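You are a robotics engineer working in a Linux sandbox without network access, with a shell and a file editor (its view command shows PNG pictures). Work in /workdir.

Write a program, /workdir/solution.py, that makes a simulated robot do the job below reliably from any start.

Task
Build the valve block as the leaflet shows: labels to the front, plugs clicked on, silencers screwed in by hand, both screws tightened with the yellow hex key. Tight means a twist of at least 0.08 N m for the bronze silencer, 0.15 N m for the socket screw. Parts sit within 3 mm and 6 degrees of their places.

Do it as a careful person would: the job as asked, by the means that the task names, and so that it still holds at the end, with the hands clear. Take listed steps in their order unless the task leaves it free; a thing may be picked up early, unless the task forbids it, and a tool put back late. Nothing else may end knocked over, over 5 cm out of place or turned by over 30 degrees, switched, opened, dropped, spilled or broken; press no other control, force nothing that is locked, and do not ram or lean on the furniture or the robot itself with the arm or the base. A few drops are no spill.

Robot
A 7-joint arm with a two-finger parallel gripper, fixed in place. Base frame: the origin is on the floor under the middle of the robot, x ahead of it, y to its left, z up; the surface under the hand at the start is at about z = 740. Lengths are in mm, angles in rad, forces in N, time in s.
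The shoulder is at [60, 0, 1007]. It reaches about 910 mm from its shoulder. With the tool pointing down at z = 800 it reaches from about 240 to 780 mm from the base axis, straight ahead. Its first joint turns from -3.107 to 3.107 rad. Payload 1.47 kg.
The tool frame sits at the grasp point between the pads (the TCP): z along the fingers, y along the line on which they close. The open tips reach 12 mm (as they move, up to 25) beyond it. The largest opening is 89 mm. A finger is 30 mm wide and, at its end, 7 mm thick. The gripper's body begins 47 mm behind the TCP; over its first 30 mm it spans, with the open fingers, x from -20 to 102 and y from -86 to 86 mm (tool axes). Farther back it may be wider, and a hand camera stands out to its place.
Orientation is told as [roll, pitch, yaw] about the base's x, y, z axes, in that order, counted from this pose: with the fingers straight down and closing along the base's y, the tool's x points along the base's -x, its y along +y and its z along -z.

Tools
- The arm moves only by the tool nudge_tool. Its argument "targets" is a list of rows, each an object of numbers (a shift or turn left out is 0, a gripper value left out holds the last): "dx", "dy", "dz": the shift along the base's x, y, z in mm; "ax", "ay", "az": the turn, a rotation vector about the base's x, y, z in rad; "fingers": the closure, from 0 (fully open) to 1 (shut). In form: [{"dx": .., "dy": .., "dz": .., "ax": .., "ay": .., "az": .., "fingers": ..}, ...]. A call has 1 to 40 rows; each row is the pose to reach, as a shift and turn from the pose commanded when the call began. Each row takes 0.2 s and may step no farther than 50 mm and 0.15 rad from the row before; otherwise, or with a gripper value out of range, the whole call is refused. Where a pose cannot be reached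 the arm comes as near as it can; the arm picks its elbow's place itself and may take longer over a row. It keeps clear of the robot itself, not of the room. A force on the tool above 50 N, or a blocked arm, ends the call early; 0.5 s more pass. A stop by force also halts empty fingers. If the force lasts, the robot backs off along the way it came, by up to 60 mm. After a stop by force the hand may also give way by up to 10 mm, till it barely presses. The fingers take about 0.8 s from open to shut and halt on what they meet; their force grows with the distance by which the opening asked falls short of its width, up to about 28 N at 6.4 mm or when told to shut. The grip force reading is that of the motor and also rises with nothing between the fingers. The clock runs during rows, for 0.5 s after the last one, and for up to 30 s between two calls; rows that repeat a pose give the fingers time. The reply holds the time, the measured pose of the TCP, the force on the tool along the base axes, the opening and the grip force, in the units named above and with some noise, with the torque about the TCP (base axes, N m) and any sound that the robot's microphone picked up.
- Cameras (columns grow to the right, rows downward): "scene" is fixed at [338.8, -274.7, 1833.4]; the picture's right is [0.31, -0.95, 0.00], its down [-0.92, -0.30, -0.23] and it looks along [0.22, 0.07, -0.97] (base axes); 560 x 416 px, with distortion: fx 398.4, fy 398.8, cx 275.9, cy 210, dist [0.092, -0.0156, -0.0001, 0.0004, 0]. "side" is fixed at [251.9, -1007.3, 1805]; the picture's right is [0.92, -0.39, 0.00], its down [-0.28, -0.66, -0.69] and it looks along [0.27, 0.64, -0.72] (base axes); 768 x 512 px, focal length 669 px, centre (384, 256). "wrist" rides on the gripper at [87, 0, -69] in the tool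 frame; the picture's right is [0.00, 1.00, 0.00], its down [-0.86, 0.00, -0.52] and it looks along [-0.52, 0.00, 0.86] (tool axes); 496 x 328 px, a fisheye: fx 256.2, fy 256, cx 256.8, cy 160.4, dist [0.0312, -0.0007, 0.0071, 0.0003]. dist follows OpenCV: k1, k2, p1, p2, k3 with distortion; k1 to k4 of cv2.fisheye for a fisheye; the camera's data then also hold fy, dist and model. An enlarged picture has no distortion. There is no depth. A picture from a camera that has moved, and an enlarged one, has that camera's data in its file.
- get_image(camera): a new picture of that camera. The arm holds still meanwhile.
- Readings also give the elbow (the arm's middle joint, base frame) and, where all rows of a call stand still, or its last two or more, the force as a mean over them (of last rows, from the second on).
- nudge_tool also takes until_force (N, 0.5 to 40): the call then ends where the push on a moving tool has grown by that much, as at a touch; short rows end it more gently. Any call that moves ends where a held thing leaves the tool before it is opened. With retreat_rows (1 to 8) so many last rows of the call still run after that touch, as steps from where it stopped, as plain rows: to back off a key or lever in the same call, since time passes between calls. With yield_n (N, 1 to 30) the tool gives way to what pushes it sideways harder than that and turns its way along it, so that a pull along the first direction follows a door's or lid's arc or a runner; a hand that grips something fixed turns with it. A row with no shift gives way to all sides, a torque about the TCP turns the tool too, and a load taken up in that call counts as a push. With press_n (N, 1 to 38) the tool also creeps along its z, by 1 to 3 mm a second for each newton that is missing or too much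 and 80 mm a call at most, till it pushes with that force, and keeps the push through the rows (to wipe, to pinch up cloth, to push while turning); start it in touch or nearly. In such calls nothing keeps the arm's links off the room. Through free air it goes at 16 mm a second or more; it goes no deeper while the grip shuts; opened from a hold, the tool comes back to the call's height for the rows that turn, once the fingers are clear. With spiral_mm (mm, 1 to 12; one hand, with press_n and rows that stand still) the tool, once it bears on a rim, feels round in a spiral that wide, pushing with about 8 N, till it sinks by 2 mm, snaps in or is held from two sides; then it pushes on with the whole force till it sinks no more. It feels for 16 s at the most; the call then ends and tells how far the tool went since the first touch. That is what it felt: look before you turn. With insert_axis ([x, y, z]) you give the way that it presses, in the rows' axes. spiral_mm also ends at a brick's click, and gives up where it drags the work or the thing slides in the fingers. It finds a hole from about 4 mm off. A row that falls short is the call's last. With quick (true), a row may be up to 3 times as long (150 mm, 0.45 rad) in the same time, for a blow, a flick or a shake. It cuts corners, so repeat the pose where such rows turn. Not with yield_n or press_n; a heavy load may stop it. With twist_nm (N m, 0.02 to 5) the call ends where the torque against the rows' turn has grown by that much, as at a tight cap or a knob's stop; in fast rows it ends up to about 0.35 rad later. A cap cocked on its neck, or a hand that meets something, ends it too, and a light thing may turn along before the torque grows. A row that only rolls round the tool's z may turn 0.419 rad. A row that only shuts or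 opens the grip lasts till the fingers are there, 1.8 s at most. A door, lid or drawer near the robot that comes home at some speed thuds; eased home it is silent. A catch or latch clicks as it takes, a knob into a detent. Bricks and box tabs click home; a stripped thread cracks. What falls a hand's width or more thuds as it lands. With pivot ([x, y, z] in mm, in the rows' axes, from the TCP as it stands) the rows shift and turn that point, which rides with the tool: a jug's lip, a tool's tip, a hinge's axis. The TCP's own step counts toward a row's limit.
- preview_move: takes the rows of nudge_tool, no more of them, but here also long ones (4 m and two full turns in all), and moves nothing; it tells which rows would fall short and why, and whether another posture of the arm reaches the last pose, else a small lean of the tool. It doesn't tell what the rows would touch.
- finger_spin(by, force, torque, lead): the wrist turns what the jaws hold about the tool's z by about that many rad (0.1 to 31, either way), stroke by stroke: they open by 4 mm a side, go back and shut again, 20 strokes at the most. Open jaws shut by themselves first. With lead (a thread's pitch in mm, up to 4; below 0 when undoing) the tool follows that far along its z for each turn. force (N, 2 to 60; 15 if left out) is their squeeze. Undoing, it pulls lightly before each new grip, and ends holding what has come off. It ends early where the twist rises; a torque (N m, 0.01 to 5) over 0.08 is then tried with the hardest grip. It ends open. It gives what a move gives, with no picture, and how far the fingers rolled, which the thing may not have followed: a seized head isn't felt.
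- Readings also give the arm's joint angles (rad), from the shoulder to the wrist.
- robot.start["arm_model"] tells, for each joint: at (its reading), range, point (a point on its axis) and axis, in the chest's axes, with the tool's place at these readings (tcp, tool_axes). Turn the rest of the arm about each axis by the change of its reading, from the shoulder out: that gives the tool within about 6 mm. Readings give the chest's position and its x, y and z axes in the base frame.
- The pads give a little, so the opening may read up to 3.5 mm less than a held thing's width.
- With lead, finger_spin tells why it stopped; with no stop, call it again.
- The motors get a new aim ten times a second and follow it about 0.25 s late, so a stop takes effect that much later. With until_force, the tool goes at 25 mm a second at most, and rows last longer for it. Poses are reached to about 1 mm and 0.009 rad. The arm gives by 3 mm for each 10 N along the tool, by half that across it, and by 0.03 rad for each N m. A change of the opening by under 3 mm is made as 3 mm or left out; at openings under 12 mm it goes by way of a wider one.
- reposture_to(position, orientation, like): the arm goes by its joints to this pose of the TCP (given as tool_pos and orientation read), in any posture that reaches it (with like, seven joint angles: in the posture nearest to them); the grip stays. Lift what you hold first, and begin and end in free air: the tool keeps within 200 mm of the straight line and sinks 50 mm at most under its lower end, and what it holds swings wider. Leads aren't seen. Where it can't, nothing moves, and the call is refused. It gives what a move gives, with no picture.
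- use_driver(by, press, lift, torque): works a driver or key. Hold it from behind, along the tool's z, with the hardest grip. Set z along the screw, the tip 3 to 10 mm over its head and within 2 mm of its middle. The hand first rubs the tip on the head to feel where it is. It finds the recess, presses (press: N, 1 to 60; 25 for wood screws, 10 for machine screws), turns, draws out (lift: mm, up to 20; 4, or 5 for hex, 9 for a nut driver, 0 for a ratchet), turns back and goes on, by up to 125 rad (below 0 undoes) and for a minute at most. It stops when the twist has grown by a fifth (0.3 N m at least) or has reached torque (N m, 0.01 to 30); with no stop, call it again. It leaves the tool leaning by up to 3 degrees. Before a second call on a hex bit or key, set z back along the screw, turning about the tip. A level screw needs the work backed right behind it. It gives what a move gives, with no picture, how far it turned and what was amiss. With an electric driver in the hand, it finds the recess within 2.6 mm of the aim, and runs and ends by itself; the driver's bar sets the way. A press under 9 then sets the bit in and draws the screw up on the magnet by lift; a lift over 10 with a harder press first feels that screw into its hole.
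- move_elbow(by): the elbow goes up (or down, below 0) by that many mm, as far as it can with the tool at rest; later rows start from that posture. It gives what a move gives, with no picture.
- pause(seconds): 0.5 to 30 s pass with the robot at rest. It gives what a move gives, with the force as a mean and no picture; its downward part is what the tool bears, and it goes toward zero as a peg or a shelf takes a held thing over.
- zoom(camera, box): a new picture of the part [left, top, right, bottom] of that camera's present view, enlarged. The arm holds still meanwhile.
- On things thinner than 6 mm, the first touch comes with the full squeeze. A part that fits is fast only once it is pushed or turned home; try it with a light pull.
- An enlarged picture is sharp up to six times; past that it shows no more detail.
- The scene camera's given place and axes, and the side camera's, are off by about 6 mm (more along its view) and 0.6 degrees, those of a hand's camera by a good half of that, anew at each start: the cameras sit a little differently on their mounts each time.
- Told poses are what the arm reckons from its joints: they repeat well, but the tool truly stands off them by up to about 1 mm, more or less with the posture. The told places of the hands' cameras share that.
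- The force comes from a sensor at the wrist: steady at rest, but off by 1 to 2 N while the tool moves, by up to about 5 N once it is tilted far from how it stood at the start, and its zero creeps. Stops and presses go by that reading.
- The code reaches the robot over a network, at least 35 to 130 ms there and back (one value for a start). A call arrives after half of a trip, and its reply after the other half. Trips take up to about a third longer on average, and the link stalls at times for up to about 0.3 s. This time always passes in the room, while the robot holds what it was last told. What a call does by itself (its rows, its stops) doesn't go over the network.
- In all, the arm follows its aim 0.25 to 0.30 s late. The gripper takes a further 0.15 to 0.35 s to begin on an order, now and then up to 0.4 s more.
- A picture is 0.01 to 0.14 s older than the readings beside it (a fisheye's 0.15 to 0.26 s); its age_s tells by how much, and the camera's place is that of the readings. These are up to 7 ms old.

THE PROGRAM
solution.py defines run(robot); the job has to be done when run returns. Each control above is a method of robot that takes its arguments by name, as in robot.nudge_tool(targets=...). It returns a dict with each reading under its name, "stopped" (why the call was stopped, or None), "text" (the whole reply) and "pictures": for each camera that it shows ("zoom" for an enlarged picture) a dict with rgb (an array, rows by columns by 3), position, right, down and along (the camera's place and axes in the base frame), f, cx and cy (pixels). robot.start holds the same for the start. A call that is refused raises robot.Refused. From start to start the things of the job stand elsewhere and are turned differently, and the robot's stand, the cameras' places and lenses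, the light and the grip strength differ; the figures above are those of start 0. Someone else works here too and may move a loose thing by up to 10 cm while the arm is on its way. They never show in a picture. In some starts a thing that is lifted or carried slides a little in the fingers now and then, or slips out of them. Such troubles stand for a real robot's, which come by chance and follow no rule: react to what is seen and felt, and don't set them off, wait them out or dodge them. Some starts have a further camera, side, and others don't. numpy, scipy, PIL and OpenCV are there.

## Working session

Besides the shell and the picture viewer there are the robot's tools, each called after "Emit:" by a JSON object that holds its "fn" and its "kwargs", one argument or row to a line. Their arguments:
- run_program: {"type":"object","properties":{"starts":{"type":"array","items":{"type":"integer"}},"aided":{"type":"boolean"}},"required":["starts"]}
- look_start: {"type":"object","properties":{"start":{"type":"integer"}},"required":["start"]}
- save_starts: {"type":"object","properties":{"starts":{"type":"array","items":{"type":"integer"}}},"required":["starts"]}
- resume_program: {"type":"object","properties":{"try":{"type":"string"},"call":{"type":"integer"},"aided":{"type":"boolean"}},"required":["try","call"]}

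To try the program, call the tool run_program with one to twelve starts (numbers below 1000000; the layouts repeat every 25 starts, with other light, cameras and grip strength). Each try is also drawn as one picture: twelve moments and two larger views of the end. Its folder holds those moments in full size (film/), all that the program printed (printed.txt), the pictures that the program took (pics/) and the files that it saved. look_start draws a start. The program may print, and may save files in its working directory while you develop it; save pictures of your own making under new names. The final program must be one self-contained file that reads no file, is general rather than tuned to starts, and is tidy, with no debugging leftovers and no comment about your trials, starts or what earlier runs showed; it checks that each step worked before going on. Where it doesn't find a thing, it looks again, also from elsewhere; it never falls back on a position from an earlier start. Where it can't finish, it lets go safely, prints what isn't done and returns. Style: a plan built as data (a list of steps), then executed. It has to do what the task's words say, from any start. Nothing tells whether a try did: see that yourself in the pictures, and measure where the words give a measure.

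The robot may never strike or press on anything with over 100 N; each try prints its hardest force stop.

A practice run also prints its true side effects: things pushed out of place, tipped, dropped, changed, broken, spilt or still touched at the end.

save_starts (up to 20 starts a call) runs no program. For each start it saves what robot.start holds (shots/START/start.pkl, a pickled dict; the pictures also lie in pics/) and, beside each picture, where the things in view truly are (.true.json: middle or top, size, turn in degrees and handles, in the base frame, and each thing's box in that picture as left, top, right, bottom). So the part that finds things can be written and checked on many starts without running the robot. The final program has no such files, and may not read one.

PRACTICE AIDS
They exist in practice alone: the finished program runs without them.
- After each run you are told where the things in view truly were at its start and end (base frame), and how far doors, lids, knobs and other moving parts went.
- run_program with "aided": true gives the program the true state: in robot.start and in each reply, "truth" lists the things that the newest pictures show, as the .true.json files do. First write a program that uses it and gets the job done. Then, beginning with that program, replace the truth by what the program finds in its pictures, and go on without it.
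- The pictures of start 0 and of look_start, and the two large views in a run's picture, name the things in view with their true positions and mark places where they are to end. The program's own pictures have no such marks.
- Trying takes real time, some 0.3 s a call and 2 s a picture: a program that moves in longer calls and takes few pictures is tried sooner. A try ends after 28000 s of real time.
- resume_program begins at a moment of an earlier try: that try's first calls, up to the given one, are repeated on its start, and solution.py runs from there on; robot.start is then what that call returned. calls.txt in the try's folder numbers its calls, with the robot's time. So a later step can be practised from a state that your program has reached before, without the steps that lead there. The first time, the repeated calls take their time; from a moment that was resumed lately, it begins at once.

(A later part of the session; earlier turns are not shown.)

```bash
cd /workdir; cat src/j_work.py
```

```text
# ---------------------------------------------------------------- fitting the parts

# How a thing goes into its seat. The kind that the seat is on. Heights over the seat: where to stop and look, where it
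# stops if it misses, and under which it has entered. Then how far over the rim it is held between tries, how far
# aside it is first let down to feel how low it hangs, from how far off it enters, and the push home.
Way = namedtuple('Way', 'base hover rim entry clear aside catch push')
WAYS = {
    SILENCER: Way(MANIFOLD, 32, 7, 5.6, 3, -5, 1.0, 0),
    VALVE: Way(MANIFOLD, 44, 8, 4, 3, 3.5, 0.9, 8),
    BLANK: Way(MANIFOLD, 44, 8, 4, 3, 3.5, 0.9, 8),
    PLUG: Way(VALVE, 30, 7.1, 3.5, 3, 3.5, 0.6, 25),
    BAR: Way(MANIFOLD, 34, 4.7, 2.4, 3, 4, 1.0, 6),
    SCREW: Way(BAR, 34, 17, 10, 3, 0, 1.8, 0),
    KEY: Way(MANIFOLD, 18, 4.8, 1.6, 7, 30, 0.85, 0),
}
INTO_STAND = Way(STAND, 60, 44, 30, 7, 14, 1.3, 0)
SPOTS = np.array([(x, y, 0) for x, y in itertools.product(np.linspace(-4.2, 4.2, 29), repeat=2)])      # round a seat
LOCAL = (2, 2, 0.1, 0.002, 0.002, 0.01)         # the slack of a mounted thing, seen from a new posture of the arm
ASTRAY = (1, 1, 0.5, 0.01, 0.01, 0.03)          # of one that may lie beside its seat
PROUD = (0.3, 0.3, 3, 0.003, 0.003, 0.01)       # and of one that may stand over it

# A thread's pitch, how deep the fingers take its head, and the twist (N m) to which it is tightened.
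Thread = namedtuple('Thread', 'pitch bite twist')
THREADS = {SILENCER: Thread(1.3, 8, 0.14), SCREW: Thread(1.25, 6.5, 0.26)}
SOCKET_FLOOR = 3.2      # over the underside of a screw's head
HEXAGON = math.pi / 3


class Fitter(Hand):
    """Carries out the steps of the plan. Each can be begun anew after it has raised Trouble."""

    def __init__(self, robot):
        super().__init__(robot)
        self.key_axes = None        # how the key was turned in its holder

    @property
    def manifold(self):
        return self.world.of(MANIFOLD)[0]

    def seat(self, place):
        return self.manifold.pose @ pose(place)

    def landing(self, seat, way):
        """The shift from a seat to the spot on a level top where the held thing is first let down."""
        if way is INTO_STAND:
            return way.aside * self.arm.tool[:3, 1] + Z * way.rim
        if way is WAYS[KEY]:
            to_bar = (self.seat((0, POSTS[0][1], BAR_TOP)) - seat)[:3, 3]
            return way.aside * level(heading(to_bar)) + Z * to_bar[2]
        return way.aside * -self.manifold.pose[:3, 1] + Z * way.rim

    def sight(self, base, seat, way, height_known):
        """From one picture, corrects the held thing's pose, and gives the seat as it lies on its base."""
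        held = self.world.held
        if held.kind is KEY:        # its black tip shows only against the bar or beside the holder's hole
            self.move(shifted(self.arm.aim, ((seat - self.held_pose)[:3, 3] + self.landing(seat, way)) * (1, 1, 0)))
        middle = (carry(self.held_pose, held.kind.heart if held.kind is BAR else Z * 10) + carry(seat, Z * way.rim)) / 2
        view = self.photo(middle, 0.7 * held.shape.radius + 28)
        screens = [*self.world.besides(base), Placed(held.shape, self.held_pose)]
        frame, proof = settle(base.shape, base.pose, view, LOCAL, pose(seat[:3, 3]), screens)
        trace('base', base.kind.name, (frame @ invert(base.pose) @ seat - seat)[:3, 3], proof)  # dev
        if not base.fixed and not sound(proof._replace(shown=1)):
            self.rise(20)
            self.world.lose(base)
            raise Trouble(f'the {base.kind.name} is not where it was')
        swivelled = held.kind is KEY and self.find_tip(view) > 0.07
        if self.sight_held(view, height_known) > 2 and height_known or swivelled:
            self.rise(20)
            raise Trouble(f'the {held.kind.name} has slid in the fingers')
        return frame @ invert(base.pose) @ seat

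    def find_tip(self, view):
        """Swings the held key's pose about the pads if a view shows its dark shaft to end elsewhere. Gives how far."""
        frame, across = view.tool @ self.in_hand, view.tool[:3, 1]
        angles = np.linspace(-0.35, 0.35, 141)
        tries = np.array([swung(frame, carry(frame, self.hold.heart), across * angle) for angle in angles])
        ends = tries[:, :3, 3] + 1.6 * Z + 3.3 * level(heading((view.camera - frame)[:3, 3]))
        darkest = np.min([view.brightness(ends + across * aside) for aside in (-2, 0, 2)], axis=0)
        dark = darkest < np.percentile(darkest, 10) + 50
        end = np.argmax(dark[:-1] & ~dark[1:])
        trace('tip', angles[end], darkest[end + 3 - 141] - darkest[end - 3])  # dev
        if dark[:end].sum() <= 10 or np.ptp(darkest[end - 3:end + 4]) < 30 or abs(angles[end]) < 0.022:
            return 0.0
        self.in_hand = invert(view.tool) @ tries[end]
        return abs(angles[end])

    def height_over(self, seat):
        return self.held_pose[2, 3] - seat[2, 3]

    def lift(self, seat, height):
        """Raises the held thing straight up to a height over a seat."""
        self.rise(max(seat[2, 3] + height - (self.arm.aim @ self.in_hand)[2, 3], 1))

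    def rests_at(self, seat, height):
        """Corrects how low the held thing hangs, now that it bears on something of known height over a seat."""
        self.in_hand = invert(self.arm.tool) @ shifted(self.held_pose, Z * (height - self.height_over(seat)))

    def approach(self, base, seat, way):
        """Brings the held thing over its seat, and finds how low it hangs by a touch beside it."""
        self.travel(shifted(seat, Z * way.hover) @ invert(self.in_hand))
        landing = self.landing(seat, way)
        self.bring(shifted(self.sight(base, seat, way, False), np.r_[landing[:2], way.hover]))
        if self.arm.go(shifted(self.arm.aim, Z * (landing[2] + 4 - way.hover)), step=4, until_force=4) and way.aside:
            if not self.feel_down(9 + way.clear):
                self.rise()
                raise Trouble(f'the {self.world.held.kind.name} did not touch its seat')
        self.check_grip()
        trace('rim', self.height_over(seat) - landing[2], self.arm.stopped)  # dev
        if abs(self.height_over(seat) - landing[2]) > 2 * way.clear:
            self.rise()
            self.world.lost_at = seat[:3, 3]
            raise Trouble(f'the {self.world.held.kind.name} met something over its seat')
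        if way.aside:
            self.rests_at(seat, landing[2])
            self.lift(seat, way.rim + way.clear)

    def enter(self, base, seat, way):
        """Tries the held thing at its seat, each time where the misses so far leave the best odds, till it goes in.

        Gives the seat as seen.
        """
        def caught(offsets):
            return np.exp(-np.square(np.square(offsets).sum(-1) / way.catch ** 2))

        odds = (1 + np.square(SPOTS).sum(1) / 0.8 ** 2) ** -2
        for _ in range(16):
            seen = self.sight(base, seat, way, bool(way.aside))
            spot = SPOTS[np.argmax(caught(SPOTS[:, None] - SPOTS) @ odds)]
            self.bring(shifted(seen, Z * (way.rim + 2.5) + spot))
            trace('over', spot, (self.held_pose - seen)[:3, 3])  # dev
            self.feel_down(way.rim + 6)
            odds *= 1 - 0.85 * caught(SPOTS - (self.held_pose - seen)[:3, 3] * (1, 1, 0))
            trace('tap', spot, (self.held_pose - seen)[:3, 3], self.arm.force)  # dev
            if self.height_over(seat) > way.rim + 1:
                self.rests_at(seat, way.rim)
            elif way is WAYS[KEY]:
                self.seek_hexagon(seen, way)
            elif way.entry <= self.height_over(seat) < way.rim - 0.6:       # on the lead-in, down which a push takes it
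                self.feel_down(way.rim - way.entry + 4, 8)
                trace('pushed', (self.held_pose - seen)[:3, 3], self.arm.force)  # dev
            if self.height_over(seat) < way.entry:
                return seen
            self.lift(seat, way.rim + way.clear)
        self.rise()
        self.world.held.failures += 0.5
        raise Trouble(f'the {self.world.held.kind.name} does not go into its seat')

    def seek_hexagon(self, seat, way):
        """Turns the key, bearing lightly, till it drops into the socket or a sixth of a turn has gone by."""
        start = shifted(self.arm.aim, Z * -3)
        for angle in (0.37, 0.74, 1.11):
            if self.height_over(seat) < way.entry:
                return
            self.arm.go(swung(start, seat[:3, 3], Z * -angle), bend=0.1, twist_nm=0.15)
            if self.arm.force[2] < 2:
                self.feel_down(way.rim)
                start[2, 3] = self.arm.aim[2, 3] - 3

    def insert(self, holder, berth):
        """Sets the held thing into a berth of a holder."""
        kind = self.world.held.kind
        way = INTO_STAND if kind is KEY else WAYS[kind]._replace(aside=0)
        self.approach(holder, berth, way)
        self.let_go(self.enter(holder, berth, way))

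    def free_berth(self, kind, room, hold, grip):
        """An empty place in a holder that a thing can be set into with this grip, the key turned as it was; or None."""
        others = [thing for thing in self.world.things if not thing.kind.folds and thing.kind.count > 1]
        berths = [berth for berth in self.world.berths(kind)
                  if all(norm((berth - thing.pose)[:3, 3]) > 15 for thing in others)]
        seats = [pose(berth[:3, 3], self.key_axes) for berth in berths] if kind is KEY else [
            each for berth in berths for each in variants(kind, berth)]
        seats.sort(key=lambda seat: norm(turn_of(invert(seat @ grip) @ self.arm.tool)))
        seats = [seat for seat in seats if self.world.held or joints_for(seat @ grip, KEY_STRETCH) is not None]
        return next((seat for seat in seats if room.takes(seat @ grip, opened(hold.width), least=1.5)), None)

    def put_away(self):
        """Puts what the hand holds back into a holder, or else on a free spot of the bench."""
        if self.world.lost_at is not None:
            self.search([TRAY, STAND])
        kind, grip, room = self.world.held.kind, invert(self.in_hand), Room(self.world.things)
        berth = self.free_berth(kind, room, self.hold, grip) if self.world.held.failures < 3 else None
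        self.world.held.failures += 0.5
        if berth is not None:
            return self.insert(self.world.of(STAND if kind is KEY else TRAY)[0], berth)
        spots = free_spots(room, kind, self.arm.tool[:3, 3])
        rests = [frame[:3, :3] for rest in kind.stations for frame in variants(kind, pose(axes=rest))]
        for lean, rest in itertools.product((0, 0.15, -0.15, 0.3, -0.3, 0.45, -0.45), rests):
            tipped = rest @ turn(self.hold.axis * lean)
            if abs(rest[2] @ self.hold.axis) < 0.05 and clears_bench(kind, self.hold, grip, tipped):
                for goal in put_down(kind, self.hold, grip, tipped, room, spots, self.arm.joints):
                    return self.set_down(goal)
        return self.lower_and_open()

    def fetch(self, kind, goal_for):
        """Ends with a thing of this kind in a grip for which `goal_for` finds a pose to take it to. Gives that pose."""
        def goal(hold, grip, leeway=0.0):
            return goal_for(kind, Room(self.world.besides(*self.world.loose(kind)), leeway), hold, grip)

        def serves(hold, grip):
            return goal(hold, grip) is not None

        held = self.world.held
        if held and (held.kind is not kind or held.failures >= 1):
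            self.put_away()
        for _ in range(7):
            if self.world.held:
                for found in (goal(self.hold, invert(self.in_hand), leeway) for leeway in (0, 1.2)):
                    if found is not None:
                        return found
                self.put_away()
            thing, pick = self.choose(kind, serves)
            pick = self.home_in(thing, pick, serves)
            trace('pick', kind.name, pick.pose, pick.hold.width, pick.grip, pick.goal)  # dev
            if kind is KEY and (self.key_axes is None or self.world.berthed(KEY, pick.pose)):
                self.key_axes = turn(Z * heading(pick.pose[:, 0]))
            self.take(thing, pick)
            if pick.goal is not None:
                self.set_down(pick.goal)
        raise Trouble(f'no grip on the {kind.name} would serve')

    def stroke(self, seat, opening):
        """How far there is room to turn the held thing clockwise from this pose on its seat."""
        tool = shifted(seat @ invert(self.in_hand), Z * 3)
        return -min(arcs(Room(self.world.things, 1.3), tool, seat[:3, 3], opening, -7 * HALF / 6, 0)[-1], default=0)

    def twist_about(self, axis):
        """The twist with which the work holds back a clockwise turn."""
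        return (self.arm.moment + np.cross((self.arm.tool[:3, 3] - axis) / 1000, self.arm.force))[2]

    def wind(self, axis, angle, goal, step):
        """Turns clockwise about an upright by an angle at most. Gives how far it went and whether the twist came."""
        arm, start, unloaded = self.arm, self.arm.aim, self.twist_about(axis)
        gone = wary = 0.0
        while gone < angle - 0.02:
            ahead = min(gone + 0.08, angle) if gone < wary else angle
            angles = [*np.linspace(gone, ahead, math.ceil((ahead - gone) / step) + 1)[1:], ahead]
            rows = [swung(start, axis, Z * -each) for each in angles]
            arrived = arm.follow(rows, twist_nm=0.07 if gone >= wary else 0.3)
            self.check_grip()
            midway = (gone + ahead) / 2
            gone = midway + wrap(heading(start[:, 1]) - heading(arm.aim[:, 1]) - midway)
            felt = self.twist_about(axis) - unloaded
            trace('wind', gone, felt, arm.force, arm.stopped)  # dev
            if felt > goal:
                arm.go(swung(arm.aim, axis, Z * 0.05))
                return gone, True
            if not arrived or felt > 0.05:
                wary = gone + 0.2
        return gone, False

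    def swing(self, axis, angle):
        """Turns the hand, which is clear of the work, about an upright."""
        start = self.arm.aim
        rows = [swung(start, axis, Z * each) for each in np.linspace(0, angle, math.ceil(abs(angle) / 0.28) + 1)]
        if not self.arm.follow(rows[1:] + rows[-1:], quick=True):
            self.check_grip()
            raise Trouble(f'the hand did not turn: {self.arm.stopped}')

    def measure(self, thing, seat, slack, view):
        """Where a view shows a thing that should be on a seat, in the seat's frame; None if it is not there."""
        manifold, screens = self.manifold, self.world.besides(thing)
        seen = fit(manifold.shape, manifold.pose, [view], LOCAL, pose(seat[:3, 3]), 2.5, self.world.besides(manifold))
        drift = seen @ invert(manifold.pose)
        if norm((drift @ seat - seat)[:3, 3]) > 1.5:
            drift = np.eye(4)
        frame, proof = settle(thing.shape, drift @ thing.pose, view, slack, screens=screens)
        found = invert(drift @ seat) @ thing.kind.like(frame, seat)
        trace('measured', thing.kind.name, (drift @ seat - seat)[:3, 3], twist_of(found), proof)  # dev
        return found if min(proof.paint, proof.edges) > 0.5 and proof.paint + proof.edges > 1.25 else None

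    def find_on(self, thing, seat, slack, within):
        """A thing's pose in its seat's frame, if it is seen within some mm of it, from here or from either end."""
        radius, along = thing.shape.radius + 22, heading(self.manifold.pose[:, 0])
        looks = [functools.partial(self.look_at, thing.middle, radius, 110 + radius, along + side)
                 for side in (0.7, HALF - 0.7)]
        for look in [functools.partial(self.photo, thing.middle, radius), *looks]:
            found = self.measure(thing, seat, slack, look())
            if found is not None and thing.kind.gap(found, np.eye(4)) < within:
                return found
        return None

    def mount(self, kind, place):
        """Puts a part on its seat, pushes it home or starts its thread, and checks that it is there. Gives the part."""
        world, way, nominal = self.world, WAYS[kind], self.seat(place)
        if world.mounted(kind, nominal):
            return world.mounted(kind, nominal)
        seat = self.fetch(kind, functools.partial(seat_for, nominal))
        bases = [thing for thing in world.of(way.base) if thing.fixed]
        base = min(bases, key=lambda thing: norm((thing.pose - seat)[:3, 3]))
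        world.held.failures += 0.5
        self.arm.snapped = False
        self.approach(base, seat, way)
        seen = self.enter(base, seat, way)
        if way.push:
            self.feel_down(way.push / 2 + 4, way.push, 0.8)
        height = self.height_over(seat)
        trace('home', height, self.arm.snapped)  # dev
        if kind in THREADS:
            self.move(shifted(self.arm.aim, Z * -1.2))
            angle = min(self.stroke(seat, opened(self.hold.width)), 3.0)
            gone, _ = self.wind(seen[:3, 3], angle, THREADS[kind].twist, 0.14)
            height -= gone * THREADS[kind].pitch / math.tau
        thing = self.let_go(shifted(nominal, Z * height * (kind in THREADS)), 40)
        thing.clicked = kind is PLUG and self.arm.snapped
        if not thing.clicked and self.find_on(thing, thing.pose, ASTRAY, 2.2 if kind is BAR else 2.8) is None:
            world.lose(thing)
            raise Trouble(f'the {kind.name} is not on its seat')
        thing.fixed = True
        return thing

    def press_home(self, kind, place):
        """Presses on a plug with the shut fingers if it has not been heard to click."""
        seat, plug, top = self.seat(place), self.mount(kind, place), kind.shape.hull[:, 2].max()
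        if not plug.clicked:
            self.arm.snapped = False
            self.travel(hand_down(carry(seat, Z * (top + tip_depth(0) + 8)), heading(seat[:, 0]) + HALF), 0)
            self.feel_down(30, 28, 1)
            self.rise()
            plug.clicked = self.arm.snapped
            trace('pressed', plug.clicked)  # dev
            if not plug.clicked and self.find_on(plug, seat, PROUD, 1.0) is None:
                raise Trouble(f'the {kind.name} has not clicked on')

    def turn_by_hand(self, kind, place, proud):
        """Turns a threaded part with the fingers: till it is tight, or only till it stands `proud` mm over its seat."""
        seat, thread, hold = self.seat(place), THREADS[kind], HOLDS[kind][0]
        thing, opening = self.mount(kind, place), opened(hold.width)
        over = kind.shape.hull[:, 2].max() - thread.bite + tip_depth(hold.width)
        goal, step = (thread.twist / 2, 0.14) if proud else (thread.twist, 0.1)
        room = Room(self.world.besides(thing))
        high, low = sector(room, hand_down(seat[:3, 3] + Z * (over + proud), 0), seat[:3, 3], opening)
        for _ in range(4):
            above = hand_down(thing.pose[:3, 3] + Z * (over + 25), high)
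            self.travel(above, opening)
            found = self.find_on(thing, seat, PROUD, 12)
            if found is None:
                self.world.lose(thing)
                raise Trouble(f'the {kind.name} is not in its thread')
            thing.pose = shifted(seat, Z * found[2, 3])
            if proud and found[2, 3] < proud + 0.8:
                return
            self.travel(above)
            view = self.photo(thing.middle, 40)
            axis = settle(kind.shape, thing.pose, view, LOCAL, screens=self.world.besides(thing))[0][:3, 3]
            self.move(hand_down(axis + Z * over, high), step=5, until_force=5)
            to_go = (found[2, 3] - (proud or -2.5)) / thread.pitch * math.tau
            while to_go > 0.3:
                self.arm.grip(0)
                if abs(self.arm.opening - hold.width) > 3:
                    raise Trouble(f'the fingers missed the {kind.name}')
                gone, tight = self.wind(axis, min(high - low, to_go), goal, step)
                self.arm.grip(opening)
                to_go -= gone
                thing.pose = shifted(seat, Z * max(thing.pose[2, 3] - seat[2, 3] - gone * thread.pitch / math.tau, 0))
                if tight:
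                    self.rise(25)
                    return self.check_tight(thing, seat)
                if to_go > 0.3:
                    self.swing(axis, gone)
                    self.move(hand_down(np.r_[axis[:2], thing.pose[2, 3] + over], high))
            self.rise(25)
        raise Trouble(f'the {kind.name} does not run down')

    def check_tight(self, thing, seat):
        if self.find_on(thing, seat, PROUD, 1.9) is None:
            raise Trouble(f'the {thing.kind.name} has stuck short of its seat')
        thing.pose = seat

    def tighten_with_key(self, kind, place):
        """Turns a screw with the key, stroke by stroke, till it is tight."""
        seat, thread, way = self.seat(place), THREADS[kind], WAYS[KEY]
        screw, manifold = self.world.mounted(kind, seat), self.manifold
        socket = first = self.fetch(KEY, functools.partial(seat_for, shifted(screw.pose, Z * SOCKET_FLOOR)))
        stroke = self.stroke(socket, self.hold.width)
        self.world.held.failures += 0.5
        self.approach(manifold, socket, way)
        for _ in range(16):
            axis = self.enter(manifold, socket, way)[:3, 3]
            used = wrap(heading(first[:, 0]) - heading(self.held_pose[:, 0]))
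            gone, tight = self.wind(axis, stroke - used, thread.twist, 0.1)
            screw.pose = shifted(seat, Z * max(screw.pose[2, 3] - seat[2, 3] - gone * thread.pitch / math.tau, 0))
            if not tight:
                self.move(swung(self.arm.aim, axis, Z * 0.04))
            self.lift(socket, way.rim + way.clear)
            if tight:
                self.world.held.failures = 0
                self.rise(12)
                return self.check_tight(screw, seat)
            back = HEXAGON * math.floor((used + gone) / HEXAGON)
            self.swing(axis, back)
            socket = pose(screw.pose[:3, 3] + Z * SOCKET_FLOOR, turn(Z * heading(self.held_pose[:, 0])))
        raise Trouble(f'the {kind.name} does not get tight')

    def return_key(self):
        """Puts the key back into its holder, turned as it was, and looks that it stands there."""
        world = self.world
        if not world.of(STAND) or world.lost_at is not None:
            self.search([STAND, KEY])
        if not world.of(STAND):
            raise Trouble('the key holder is not to be seen')
        if not any(world.berthed(KEY, key.pose) for key in world.of(KEY)):
            berth = self.fetch(KEY, self.free_berth)
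            self.insert(world.of(STAND)[0], berth)
        (key,) = world.of(KEY)
        view = self.photo(key.middle, key.shape.radius + 22)
        if world.examine(key, view) is None or not world.berthed(KEY, key.pose):
            world.lose(key)
            raise Trouble('the key is not in its holder')

    def inspect(self):
        """Looks at the parts on top of the finished block from both ends, and leaves the hand clear of it."""
        frame = self.manifold.pose
        for x, side in ((-55, HALF + 0.5), (55, -0.5)):
            self.look_at(carry(frame, (x, 0, 30)), 90, 200, heading(frame[:, 0]) + side)
            for thing in self.world.things:
                if thing.kind in (SILENCER, PLUG, BAR, SCREW) and carry(invert(frame), thing.middle)[0] * x >= -1:
                    if self.find_on(thing, thing.pose, ASTRAY, 3) is None:
                        raise Trouble(f'a {thing.kind.name} is not on its seat')
        self.withdraw()

    def withdraw(self):
        self.travel(lookout(520, 0, math.copysign(QUARTER, -self.arm.tool[1, 0])))

    def leave(self):
        """Puts down what the hand holds, as well as can be, and takes the hand away."""
        for action in (self.put_away, self.lower_and_open, self.withdraw):
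            try:
                if self.world.held or action == self.withdraw:
                    action()
            except (Trouble, self.arm.robot.Refused):
                pass
```

```bash
cd /workdir; cat src/h_plan.py src/g_arm.py
```

```text
# ---------------------------------------------------------------- room to move, and grips

# The hand behind its fingers, with some room to spare: palm, body, wrist, camera and the camera's bracket.
HAND = Shape(block(52, 116, -80, -42), block(88, 124, -175, -72), rod(52, -290, -170),
             block(56, 56, -80, -42, (82, 0)), block(110, 60, -150, -72, (74, 0)))
CAMERA = np.array([87.0, 0.0, -69.0])
SIGHT = np.array([-0.36, 0.0, 0.933])       # a line of sight from the camera that passes the fingers
HOVER = 55.0            # how far over a grip the hand stops to look
STEEPEST = 1.25         # the most that the hand is tilted at the bench
KEY_STRETCH = STRETCH - 22      # leaves enough reach to put the key back after it has slid in the fingers

# A way to hold a kind: the axis that the fingers close along, the width there, the point to centre the pads on,
# and how far the finger tips should and must reach past that point. The first is the one that it is mounted with.
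Hold = namedtuple('Hold', 'axis width heart reach least')
HOLDS = {
    VALVE: (Hold(Y, 52, (0, 0, 19), 9, -2), Hold(X, 22, (0, 0, 19), 9, -2), Hold(Z, 34, (0, -14, 17), 9, -2)),
    BLANK: (Hold(Y, 52, (0, 0, 19), 9, -2), Hold(X, 22, (0, 0, 19), 9, -2), Hold(Z, 34, (0, 0, 17), 9, -2)),
    PLUG: (Hold(Y, 20, (0, 0, 14), 8, -4), Hold(X, 18, (0, 0, 14), 8, -4)),
    BAR: (Hold(Y, 26, (44, 0, 8), 5, 1), Hold(Y, 26, (0, 0, 8), 5, -1), Hold(Z, 14, (44, 0, 7), 8, -1)),
    SILENCER: (Hold(X, 19, (0, 0, 23), 7, 1), Hold(X, 20, (0, 0, 8), 7, 1), Hold(Z, 39, (0, 0, 12.5), 6, 1)),
    SCREW: (Hold(X, 13, (0, 0, 4), 3, -1), Hold(turn(X * 0.15) @ Z, 25, (0, 0, -4.5), 3, -1)),
    KEY: (Hold(X, 76, (0, 0, 97), 9, 3), Hold(Y, 16, (0, 0, 97), 9, 3), Hold(X, 7, (0, 0, 60), 4, 1)),
}
STYLES = [(aside, shallow) for aside in (0, -12, 12) for shallow in (False, True)]       # of a grip where room is short
SEATED = (Z, 2.1)       # the plane that the fingers stay above when a thing is on its seat or in a holder
# `pose` is the thing's, `grip` the tool's in the thing's frame, and `goal` where to set it down for a new grip.
Pick = namedtuple('Pick', 'pose hold grip opening goal')


class Trouble(Exception):
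    """A move did not go as planned; the step may be tried again."""


def tilt_of(frame):
    """How far a tool is from pointing straight down."""
    return math.acos(np.clip(-frame[2, 2], -1, 1))


def outward(point):
    """The axis of the turn that makes a hand over this point reach away from the shoulder."""
    return np.cross(level(heading(point - SHOULDER)), Z)


def opened(width, by=8.0):
    return min(width + by, WIDEST)


def lowest(tool, parts):
    """The height of the lowest point of some shapes that are placed in the tool frame."""
    return min(carry(tool @ frame, shape.hull)[:, 2].min() for shape, frame in parts)


class Room:
    """The bench, and points on the things that are in the way. Distances to them count as `leeway` mm more."""

    def __init__(self, things, leeway=0.0):
        clouds = [carry(thing.pose, thing.shape.cloud) for thing in things]
        self.points = np.vstack([np.zeros((0, 3)), *clouds])
        self.shyness = np.concatenate([[], *(np.full(len(cloud), 10.0 * (thing.kind is LEAFLET) - leeway)
                                             for thing, cloud in zip(things, clouds))])

    def around(self, shape, frame, far=30.0):
        """How far a placed shape is from the nearest thing, or `far` if that is less."""
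        corners = carry(frame, shape.hull)
        near = ((self.points > corners.min(0) - far - 10) & (self.points < corners.max(0) + far + 10)).all(1)
        return (shape.distance(carry(invert(frame), self.points[near])) - self.shyness[near]).min(initial=far)

    def for_hand(self, tool, opening):
        """The room that the hand has at this pose; negative if the arm cannot put it there."""
        over_bench = carry(tool, HAND.hull)[:, 2].min() - BENCH
        if over_bench < 0 or joints_for(tool) is None:
            return -1.0
        return min(over_bench + 3, self.around(HAND, tool) * 1.5, self.around(fingers(round(opening)), tool))

    def for_parts(self, tool, parts):
        """The room that some shapes have that are placed in the tool frame."""
        return min(self.around(shape, tool @ frame) for shape, frame in parts)

    def clears(self, tools, parts, least):
        """Whether such shapes keep off the bench, and have so much room, at all of these poses."""
        return all(lowest(tool, parts) > BENCH + 10 and self.for_parts(tool, parts) >= least for tool in tools)

    def takes(self, tool, opening, rise=HOVER, least=2.0):
        """Whether the hand can come straight down to this pose."""
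        return self.for_hand(tool, opening) >= least and joints_for(shifted(tool, Z * rise)) is not None


def variants(kind, frame):
    """The poses of a kind that look the same as this one; of a lying round thing, those with a nearly level x."""
    count = kind.folds or 12
    angles = [math.tau * step / count for step in range(count)]
    if not kind.folds and abs(frame[2, 2]) < 0.99:
        angles = [heading(frame[2, :2]) + side + roll for roll in (0, -0.25, 0.25) for side in (-QUARTER, QUARTER)]
    return [frame @ pose(axes=turn(Z * angle)) for angle in angles]


def floor_of(kind, axes):
    """The plane, in a thing's frame, that the fingers must stay above when it is set down with these axes."""
    return axes[2], kind.shape.lowest(axes[2]) + 2


def grip_with(kind, hold, axes, floors, aside=0, shallow=False):
    """The tool's pose in a thing's frame that keeps the finger tips off the floors, or None.

    The pads are to lie as near as may be to so far `aside` of the hold's heart, and to reach deep unless `shallow`.
    """
    across, closing, along = axes.T
    round_side = not (kind.folds or hold.axis[2])       # the pads must reach well past its middle
    least = hold.least + 4 * (1 - abs(along[2])) * round_side
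    shifts = np.arange(-12, 13, 2)
    reach = np.full(len(shifts), float(least + 2 if shallow else max(hold.reach, least + 1)))
    for up, height in floors:
        corner = 15 * abs(up @ across) + (hold.width / 2 + 12) * abs(up @ closing)
        free = up @ hold.heart + shifts * (up @ across) - corner
        reach = np.minimum(reach, (free - height) / max(-up @ along, 0.02))
    best = np.argmax(100 * (reach >= least) + reach - 0.25 * np.abs(shifts - aside))
    if reach[best] < least or any(up @ along > 0.05 for up, _ in floors):
        return None
    return pose(hold.heart + shifts[best] * across + (reach[best] - tip_depth(hold.width)) * along, axes)


def approaches(thing):
    """The ways in which the hand can meet a thing as it lies: its pose, the hold, and the tool's axes in its frame."""
    kind = thing.kind
    for frame, hold, side in itertools.product(variants(kind, thing.pose), HOLDS[kind], (1, -1)):
        if abs(frame[2, :3] @ hold.axis) < 0.6 and (side > 0 or kind.folds or hold.axis[2]):
            for angle in np.radians(np.arange(0, 360, 5)):
                along = turn(hold.axis * angle) @ (X if hold.axis[2] else -Z)
                axes = np.c_[np.cross(side * hold.axis, along), side * hold.axis, along]
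                if tilt_of(frame[:3, :3] @ axes) <= STEEPEST:
                    yield frame, hold, axes


def hides_tip(grip):
    """Whether the key's handle comes between the camera and the key's tip in this grip."""
    camera = carry(grip, CAMERA)
    return KEY.shape.hides(np.array([15 * Z + 8 * level(heading(camera))]), camera, 3)[0]


def picks(thing, rest, room, joints, styles=STYLES[:1]):
    """The picks that there is room for and after which the thing can be put into a rest, the best first.

    With no rest, the thing is to be mounted.
    """
    kind = thing.kind
    floors = [SEATED if rest is None or thing.pose[2, 2] > 0.99 else floor_of(kind, rest)]
    rest = np.eye(3) if rest is None else rest
    floors += [floor_of(kind, rest)]
    for style in styles:
        found = []
        for frame, hold, axes in approaches(thing):
            grip = grip_with(kind, hold, axes, [floor_of(kind, frame[:3, :3]), *floors], *style)
            if grip is None or abs(rest[2] @ hold.axis) > 0.05 or kind is KEY and hides_tip(grip):
                continue
            posture = joints_for(frame @ grip, KEY_STRETCH if kind is KEY else STRETCH)
            if posture is not None and HAND.distance(carry(invert(grip), kind.shape.cloud)).min() > 3:
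                tilts = np.array([tilt_of(frame @ grip), tilt_of(rest @ axes)])
                awkward = grip[2, 0] < -0.1 if kind is KEY else kind.folds == 1 and grip[0, 0] < 0
                cost = (tilts @ (1 + tilts) + 0.03 * np.abs(posture - joints).sum()
                        + 0.5 * (hold is not HOLDS[kind][0]) + 0.2 * awkward)
                found.append((cost, frame, hold, grip))
        for least, spare in ((5, 14), (2, 14), (1.5, 7)):
            for _, frame, hold, grip in sorted(found, key=lambda option: option[0]):
                if room.takes(frame @ grip, opened(hold.width, spare), least=least):
                    yield Pick(frame, hold, grip, opened(hold.width, spare), None)


def free_spots(room, kind, near):
    """Places within easy reach where the bench has room for a thing of this kind, the nearest first."""
    spots = [np.array([x, y, BENCH]) for x in range(420, 701, 40) for y in range(-440, 441, 40)]
    spots = sorted((spot for spot in spots if norm(spot[:2] - SHOULDER[:2]) < 640), key=lambda spot: norm(spot - near))
    needed = kind.shape.radius + 30
    free = (spot for spot in spots if np.linalg.norm(room.points[:, :2] - spot[:2], axis=1).min() > needed)
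    return list(itertools.islice(free, 12))


def clears_bench(kind, hold, grip, rest):
    """Whether the hand stays over the bench when it sets a thing down in this rest."""
    hull = np.vstack([HAND.hull, fingers(round(opened(hold.width))).hull])
    return carry(kind.standing(rest, Z, BENCH) @ grip, hull)[:, 2].min() > BENCH + 0.5


def put_down(kind, hold, grip, rest, room, spots, joints):
    """Where on these spots the hand can set down what it holds, in this rest, the easiest first at each spot."""
    for spot in spots:
        frames = [kind.standing(turn(Z * step * math.pi / 8) @ rest, spot, BENCH) for step in range(16)]
        postures = [(frame, joints_for(frame @ grip, STRETCH - 10)) for frame in frames]
        reachable = [(frame, norm(posture - joints)) for frame, posture in postures if posture is not None]
        for frame, _ in sorted(reachable, key=lambda pair: pair[1]):
            if room.takes(frame @ grip, opened(hold.width), least=4):
                yield frame


def plan_pick(world, thing, serves, joints):
    """A pick whose grip `serves` the work to come; or else one that brings the thing nearer to such a pick; or None."""
    kind, room, verdicts = thing.kind, Room(world.besides(thing)), {}
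    spots = free_spots(room, kind, thing.middle)

    def direct(thing):
        for pick in picks(thing, None, room, joints):
            way = (pick.hold.width, *np.round(pick.grip, 2).ravel())
            if way not in verdicts:
                verdicts[way] = serves(pick.hold, pick.grip)
            if verdicts[way]:
                return pick
        return None

    def distinct(thing, rest, styles):
        taken = []
        for pick in picks(thing, rest, room, joints, styles):
            new = all(np.abs(pick.grip - other)[:3, :3].max() > 0.2 for other in taken)
            if new and clears_bench(kind, pick.hold, pick.grip, rest):
                taken.append(pick.grip)
                yield pick

    def plan(thing, regrips, effort, styles=STYLES[:1]):
        if not regrips:
            return direct(thing)
        for rest in kind.stations[:1] if regrips == 1 else kind.stations:
            for pick in itertools.islice(distinct(thing, rest, styles), 4):
                goals = put_down(kind, pick.hold, pick.grip, rest, room, spots, joints_for(pick.pose @ pick.grip))
                for goal in itertools.islice(goals, 24):
                    askew = (Thing(kind, swung(goal, carry(goal, kind.heart), Z * angle)) for angle in (-0.12, 0.12))
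                    if next(effort) < 200 and all(plan(each, regrips - 1, effort) for each in askew):
                        return pick._replace(goal=goal)
        return None

    def topplings():
        for pick in picks(thing, thing.pose[:3, :3], room, joints, STYLES):
            for tipped in (pick.pose[:3, :3] @ turn(pick.hold.axis * lean) for lean in (1, -1)):
                if tilt_of(tipped @ pick.grip[:3, :3]) < 1.1:
                    for goal in put_down(kind, pick.hold, pick.grip, tipped, room, spots, joints):
                        yield pick._replace(goal=goal)

    if not kind.folds and thing.pose[2, 2] < -0.5:      # no grip can turn a round thing over that stands on its head
        return next(topplings(), None)
    return next(filter(None, (plan(thing, regrips, itertools.count(), STYLES) for regrips in range(4))), None)


def drags(thing, room, joints):
    """Where the shut finger tips can bear on a thing's top, with shifts that draw it into the open; the best first."""
    kind, heart = thing.kind, carry(thing.pose, thing.kind.heart)
    top = np.r_[heart[:2], carry(thing.pose, corners_of(kind.shape.pieces[0]))[:, 2].max()]
    rolling = np.cross(thing.pose[:3, 2], Z) * (not kind.folds)     # the way in which it would roll from under the tips
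    shifts = [35 * (way - 0.72 * rolling * (rolling @ way)) for way in map(level, np.arange(16) * math.pi / 8)]
    tight = min(room.around(kind.shape, thing.pose), 3) - 0.5

    def gain(shift):
        reach, free = norm((heart + shift - SHOULDER)[:2]), room.around(kind.shape, shifted(thing.pose, shift), 45)
        return free - 0.2 * abs(reach - 480) - 0.1 * shift @ thing.pose[:3, 2]

    found = []
    for yaw, aside, lean in itertools.product(np.arange(24) * math.pi / 12, (0, -6, 6, -11, 11), (0, 0.5)):
        tool = hand_down(top + aside * level(yaw) + Z * tip_depth(0), yaw)
        tool = swung(tool, top, outward(top) * lean)
        if room.takes(tool, 0, least=1.5):
            cost = 4 * lean + abs(aside) / 11 - abs(rolling @ level(yaw)) - 0.3 * min(room.for_hand(tool, 0), 5)
            found.append((cost + 0.05 * np.abs(joints_for(tool) - joints).sum(), tool))
    for shift in sorted(shifts, key=gain, reverse=True):
        if all(room.around(kind.shape, shifted(thing.pose, shift * share)) > tight for share in (0.3, 0.6, 1)):
            for _, tool in sorted(found, key=lambda pair: pair[0]):
                if all(room.takes(shifted(tool, shift * share), 0, least=1.5) for share in (0.5, 1)):
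                    yield tool, shift


def arcs(room, tool, about, opening, first, last):
    """The unbroken runs of angles between two bounds through which the tool can swing about an upright."""
    runs, before = [[]], None
    for angle in np.arange(first, last + 0.01, math.pi / 24):
        swing = swung(tool, about, Z * angle)
        joints = joints_for(swing, STRETCH - 15) if room.takes(swing, opening, 36) else None
        if joints is None or before is not None and np.abs(joints - before).max() > 0.6:
            runs.append([])
        runs[-1] += [] if joints is None else [angle]
        before = joints
    return runs


def sector(room, tool, about, opening):
    """The highest and the lowest angle of the widest swing, of a little over half a turn at most, about an upright."""
    widest = max(arcs(room, tool, about, opening, -HALF, 2.5 * HALF), key=len)[:48] or [0.0]
    spare = max(0, len(widest) - 29) // 2
    return widest[-1 - spare], widest[spare]


def seat_for(seat, kind, room, hold, grip):
    """The like of a seat at which there is room to mount a thing with this grip, and to turn it; or None."""
    if kind in (SILENCER, SCREW, KEY):
        if tilt_of(seat @ grip) > 0.85 or not any(hold is each for each in HOLDS[kind][:1 + (kind is KEY)]):
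            return None
        opening = hold.width if kind is KEY else opened(hold.width)
        high, low = sector(room, shifted(seat @ grip, Z * 3), seat[:3, 3], opening)
        return swung(seat, seat[:3, 3], Z * high) if high - low > (1.3 if kind is KEY else 0.5) else None
    if hold is not HOLDS[kind][0] or tilt_of(seat @ grip) > 0.2 or kind is BAR and grip[0, 0] < 0:
        return None
    return next((frame for frame in sorted(variants(kind, seat), key=lambda frame: -(frame @ grip)[:3, 0] @ seat[:3, 0])
                 if room.takes(frame @ grip, opened(hold.width))), None)


def route(room, start, goal, joints, parts):
    """The lowest clear way between two poses: straight up, then by the joints, and straight down.

    Gives the poses along its middle part, or None.
    """
    def raised(tool, height):
        if height < lowest(tool, parts) + 3:
            return tool
        up, inward = shifted(tool, Z * (height - lowest(tool, parts))), -level(heading(tool[:3, 3] - SHOULDER))
        drawn = (shifted(up, inward * by) for by in range(0, 240, 12))
        return next((each for each in drawn if joints_for(each, roll_limit=4) is not None), None)

    def usual(tool):
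        posture = joints_for(tool, math.inf, 4)
        return joints if posture is None else posture

    margins = [min(room.for_parts(end, parts) - 1, 8) for end in (start, goal)]
    for height in BENCH + np.arange(55, 400, 22):
        first, last = raised(start, height), raised(goal, height)
        if first is None or last is None or joints_for(last) is None:
            continue
        before = joints + wrap(usual(first) - usual(start))     # the elbow may have strayed from its usual place
        swing = joints_for(last) - before
        shares = np.linspace(0, 1, 2 + int(norm(swing * [30, 30, 15, 25, 12, 15, 8])))
        way = [first, *(tool_at(before + share * swing) for share in shares[1:-1]), last]
        legs = (between(start, first, 15), between(goal, last, 15), way)
        if all(room.clears(leg, parts, margin) for leg, margin in zip(legs, (*margins, 12))):
            return way
    return None


def viewpoints(point, distance, side, joints):
    """Poses from which the hand's camera sees a point from a distance, and from one side if given; the best first."""
    found = []
    for step, nod, lean in itertools.product(range(16), (0, 0.3, -0.3), (0, 0.35, 0.7)):
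        axes = turn(outward(point) * lean) @ turn(Z * step * math.pi / 8) @ HAND_DOWN @ turn(Y * nod)
        tool = pose(point - axes @ (CAMERA + distance * SIGHT), axes)
        posture = joints_for(tool, STRETCH - 5)
        if posture is not None:
            wanted = -Z if side is None else -0.8 * Z - 0.6 * level(side)
            found.append((norm(axes @ SIGHT - wanted) * (1 if side is None else 3) + 0.6 * tilt_of(tool)
                          + 0.05 * np.abs(posture - joints).sum(), tool))
    return [tool for _, tool in sorted(found, key=lambda pair: pair[0])]
# ---------------------------------------------------------------- the robot's controls

WIDEST = 89.0


def way_between(frame, other):
    """How far two poses differ, with a turn counted as it shows 100 mm away."""
    return norm(twist_of(invert(frame) @ other) * (1, 1, 1, 100, 100, 100))


def between(start, end, step=45.0, bend=0.14):
    """The poses on the straight way from one pose to another, without the first."""
    shift, swing = end[:3, 3] - start[:3, 3], turn_of(end[:3, :3] @ start[:3, :3].T)
    count = max(1, math.ceil(max(norm(shift) / step, norm(swing) / bend) - 1e-6))
    return [pose(start[:3, 3] + shift * k / count, turn(swing * k / count) @ start[:3, :3])
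            for k in range(1, count + 1)]


class Arm:
    """The robot's controls in terms of poses. `aim` is the commanded pose, from which the rows of a move count."""

    def __init__(self, robot):
        self.robot, self.snapped = robot, False
        self.note(robot.start)
        self.aim = self.tool

    def note(self, reply):
        self.reply, self.opening, self.stopped = reply, reply['opening'], reply['stopped']
        self.tool = pose(reply['tool_pos'], Rotation.from_euler('xyz', reply['orientation']).as_matrix() @ HAND_DOWN)
        self.force, self.moment = np.array(reply['wrist_force']), np.array(reply['moment'])
        self.joints = np.array(reply['joint angles'])
        self.snapped |= any(line.startswith('heard') and 'snap' in line for line in reply['text'].splitlines())

    def follow(self, poses, opening=None, **options):
        """Goes through the poses, one row each, and tells whether it got to the last."""
        for first in range(0, len(poses), 40):
            chunk, start = poses[first:first + 40], self.aim
            rows = [dict(zip(('dx', 'dy', 'dz', 'ax', 'ay', 'az'),
                             map(float, [*(goal - start)[:3, 3], *turn_of(goal[:3, :3] @ start[:3, :3].T)])))
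                    for goal in chunk]
            if opening is not None:
                rows[0]['fingers'] = float(np.clip(1 - opening / WIDEST, 0, 1))
            self.note(self.robot.nudge_tool(targets=rows, **options))
            if not self.stopped and 'out of reach' not in self.reply['text']:
                self.aim = chunk[-1]
                continue
            self.aim = self.tool
            if "row's line" in self.reply['text']:
                line = [step for pair in zip([start, *chunk], chunk) for step in between(*pair, 0.1, 0.001)]
                self.aim = min(line, key=lambda step: way_between(step, self.tool))
            return False
        return True

    def go(self, *goals, step=45.0, bend=0.14, **options):
        """Goes straight to each goal in turn and settles at the last."""
        poses = [row for pair in zip([self.aim, *goals], goals) for row in between(*pair, step, bend)]
        return self.follow(poses + poses[-1:], **options)

    def reposture(self, goal, joints):
        angles = Rotation.from_matrix(goal[:3, :3] @ HAND_DOWN).as_euler('xyz')
        self.note(self.robot.reposture_to(position=goal[:3, 3].tolist(), orientation=angles.tolist(),
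                                          like=joints.tolist()))
        self.aim = self.tool if self.stopped else goal
        return not self.stopped

    def rest(self):
        self.follow([self.aim] * 2)

    def grip(self, opening):
        self.follow([self.aim], opening)
```

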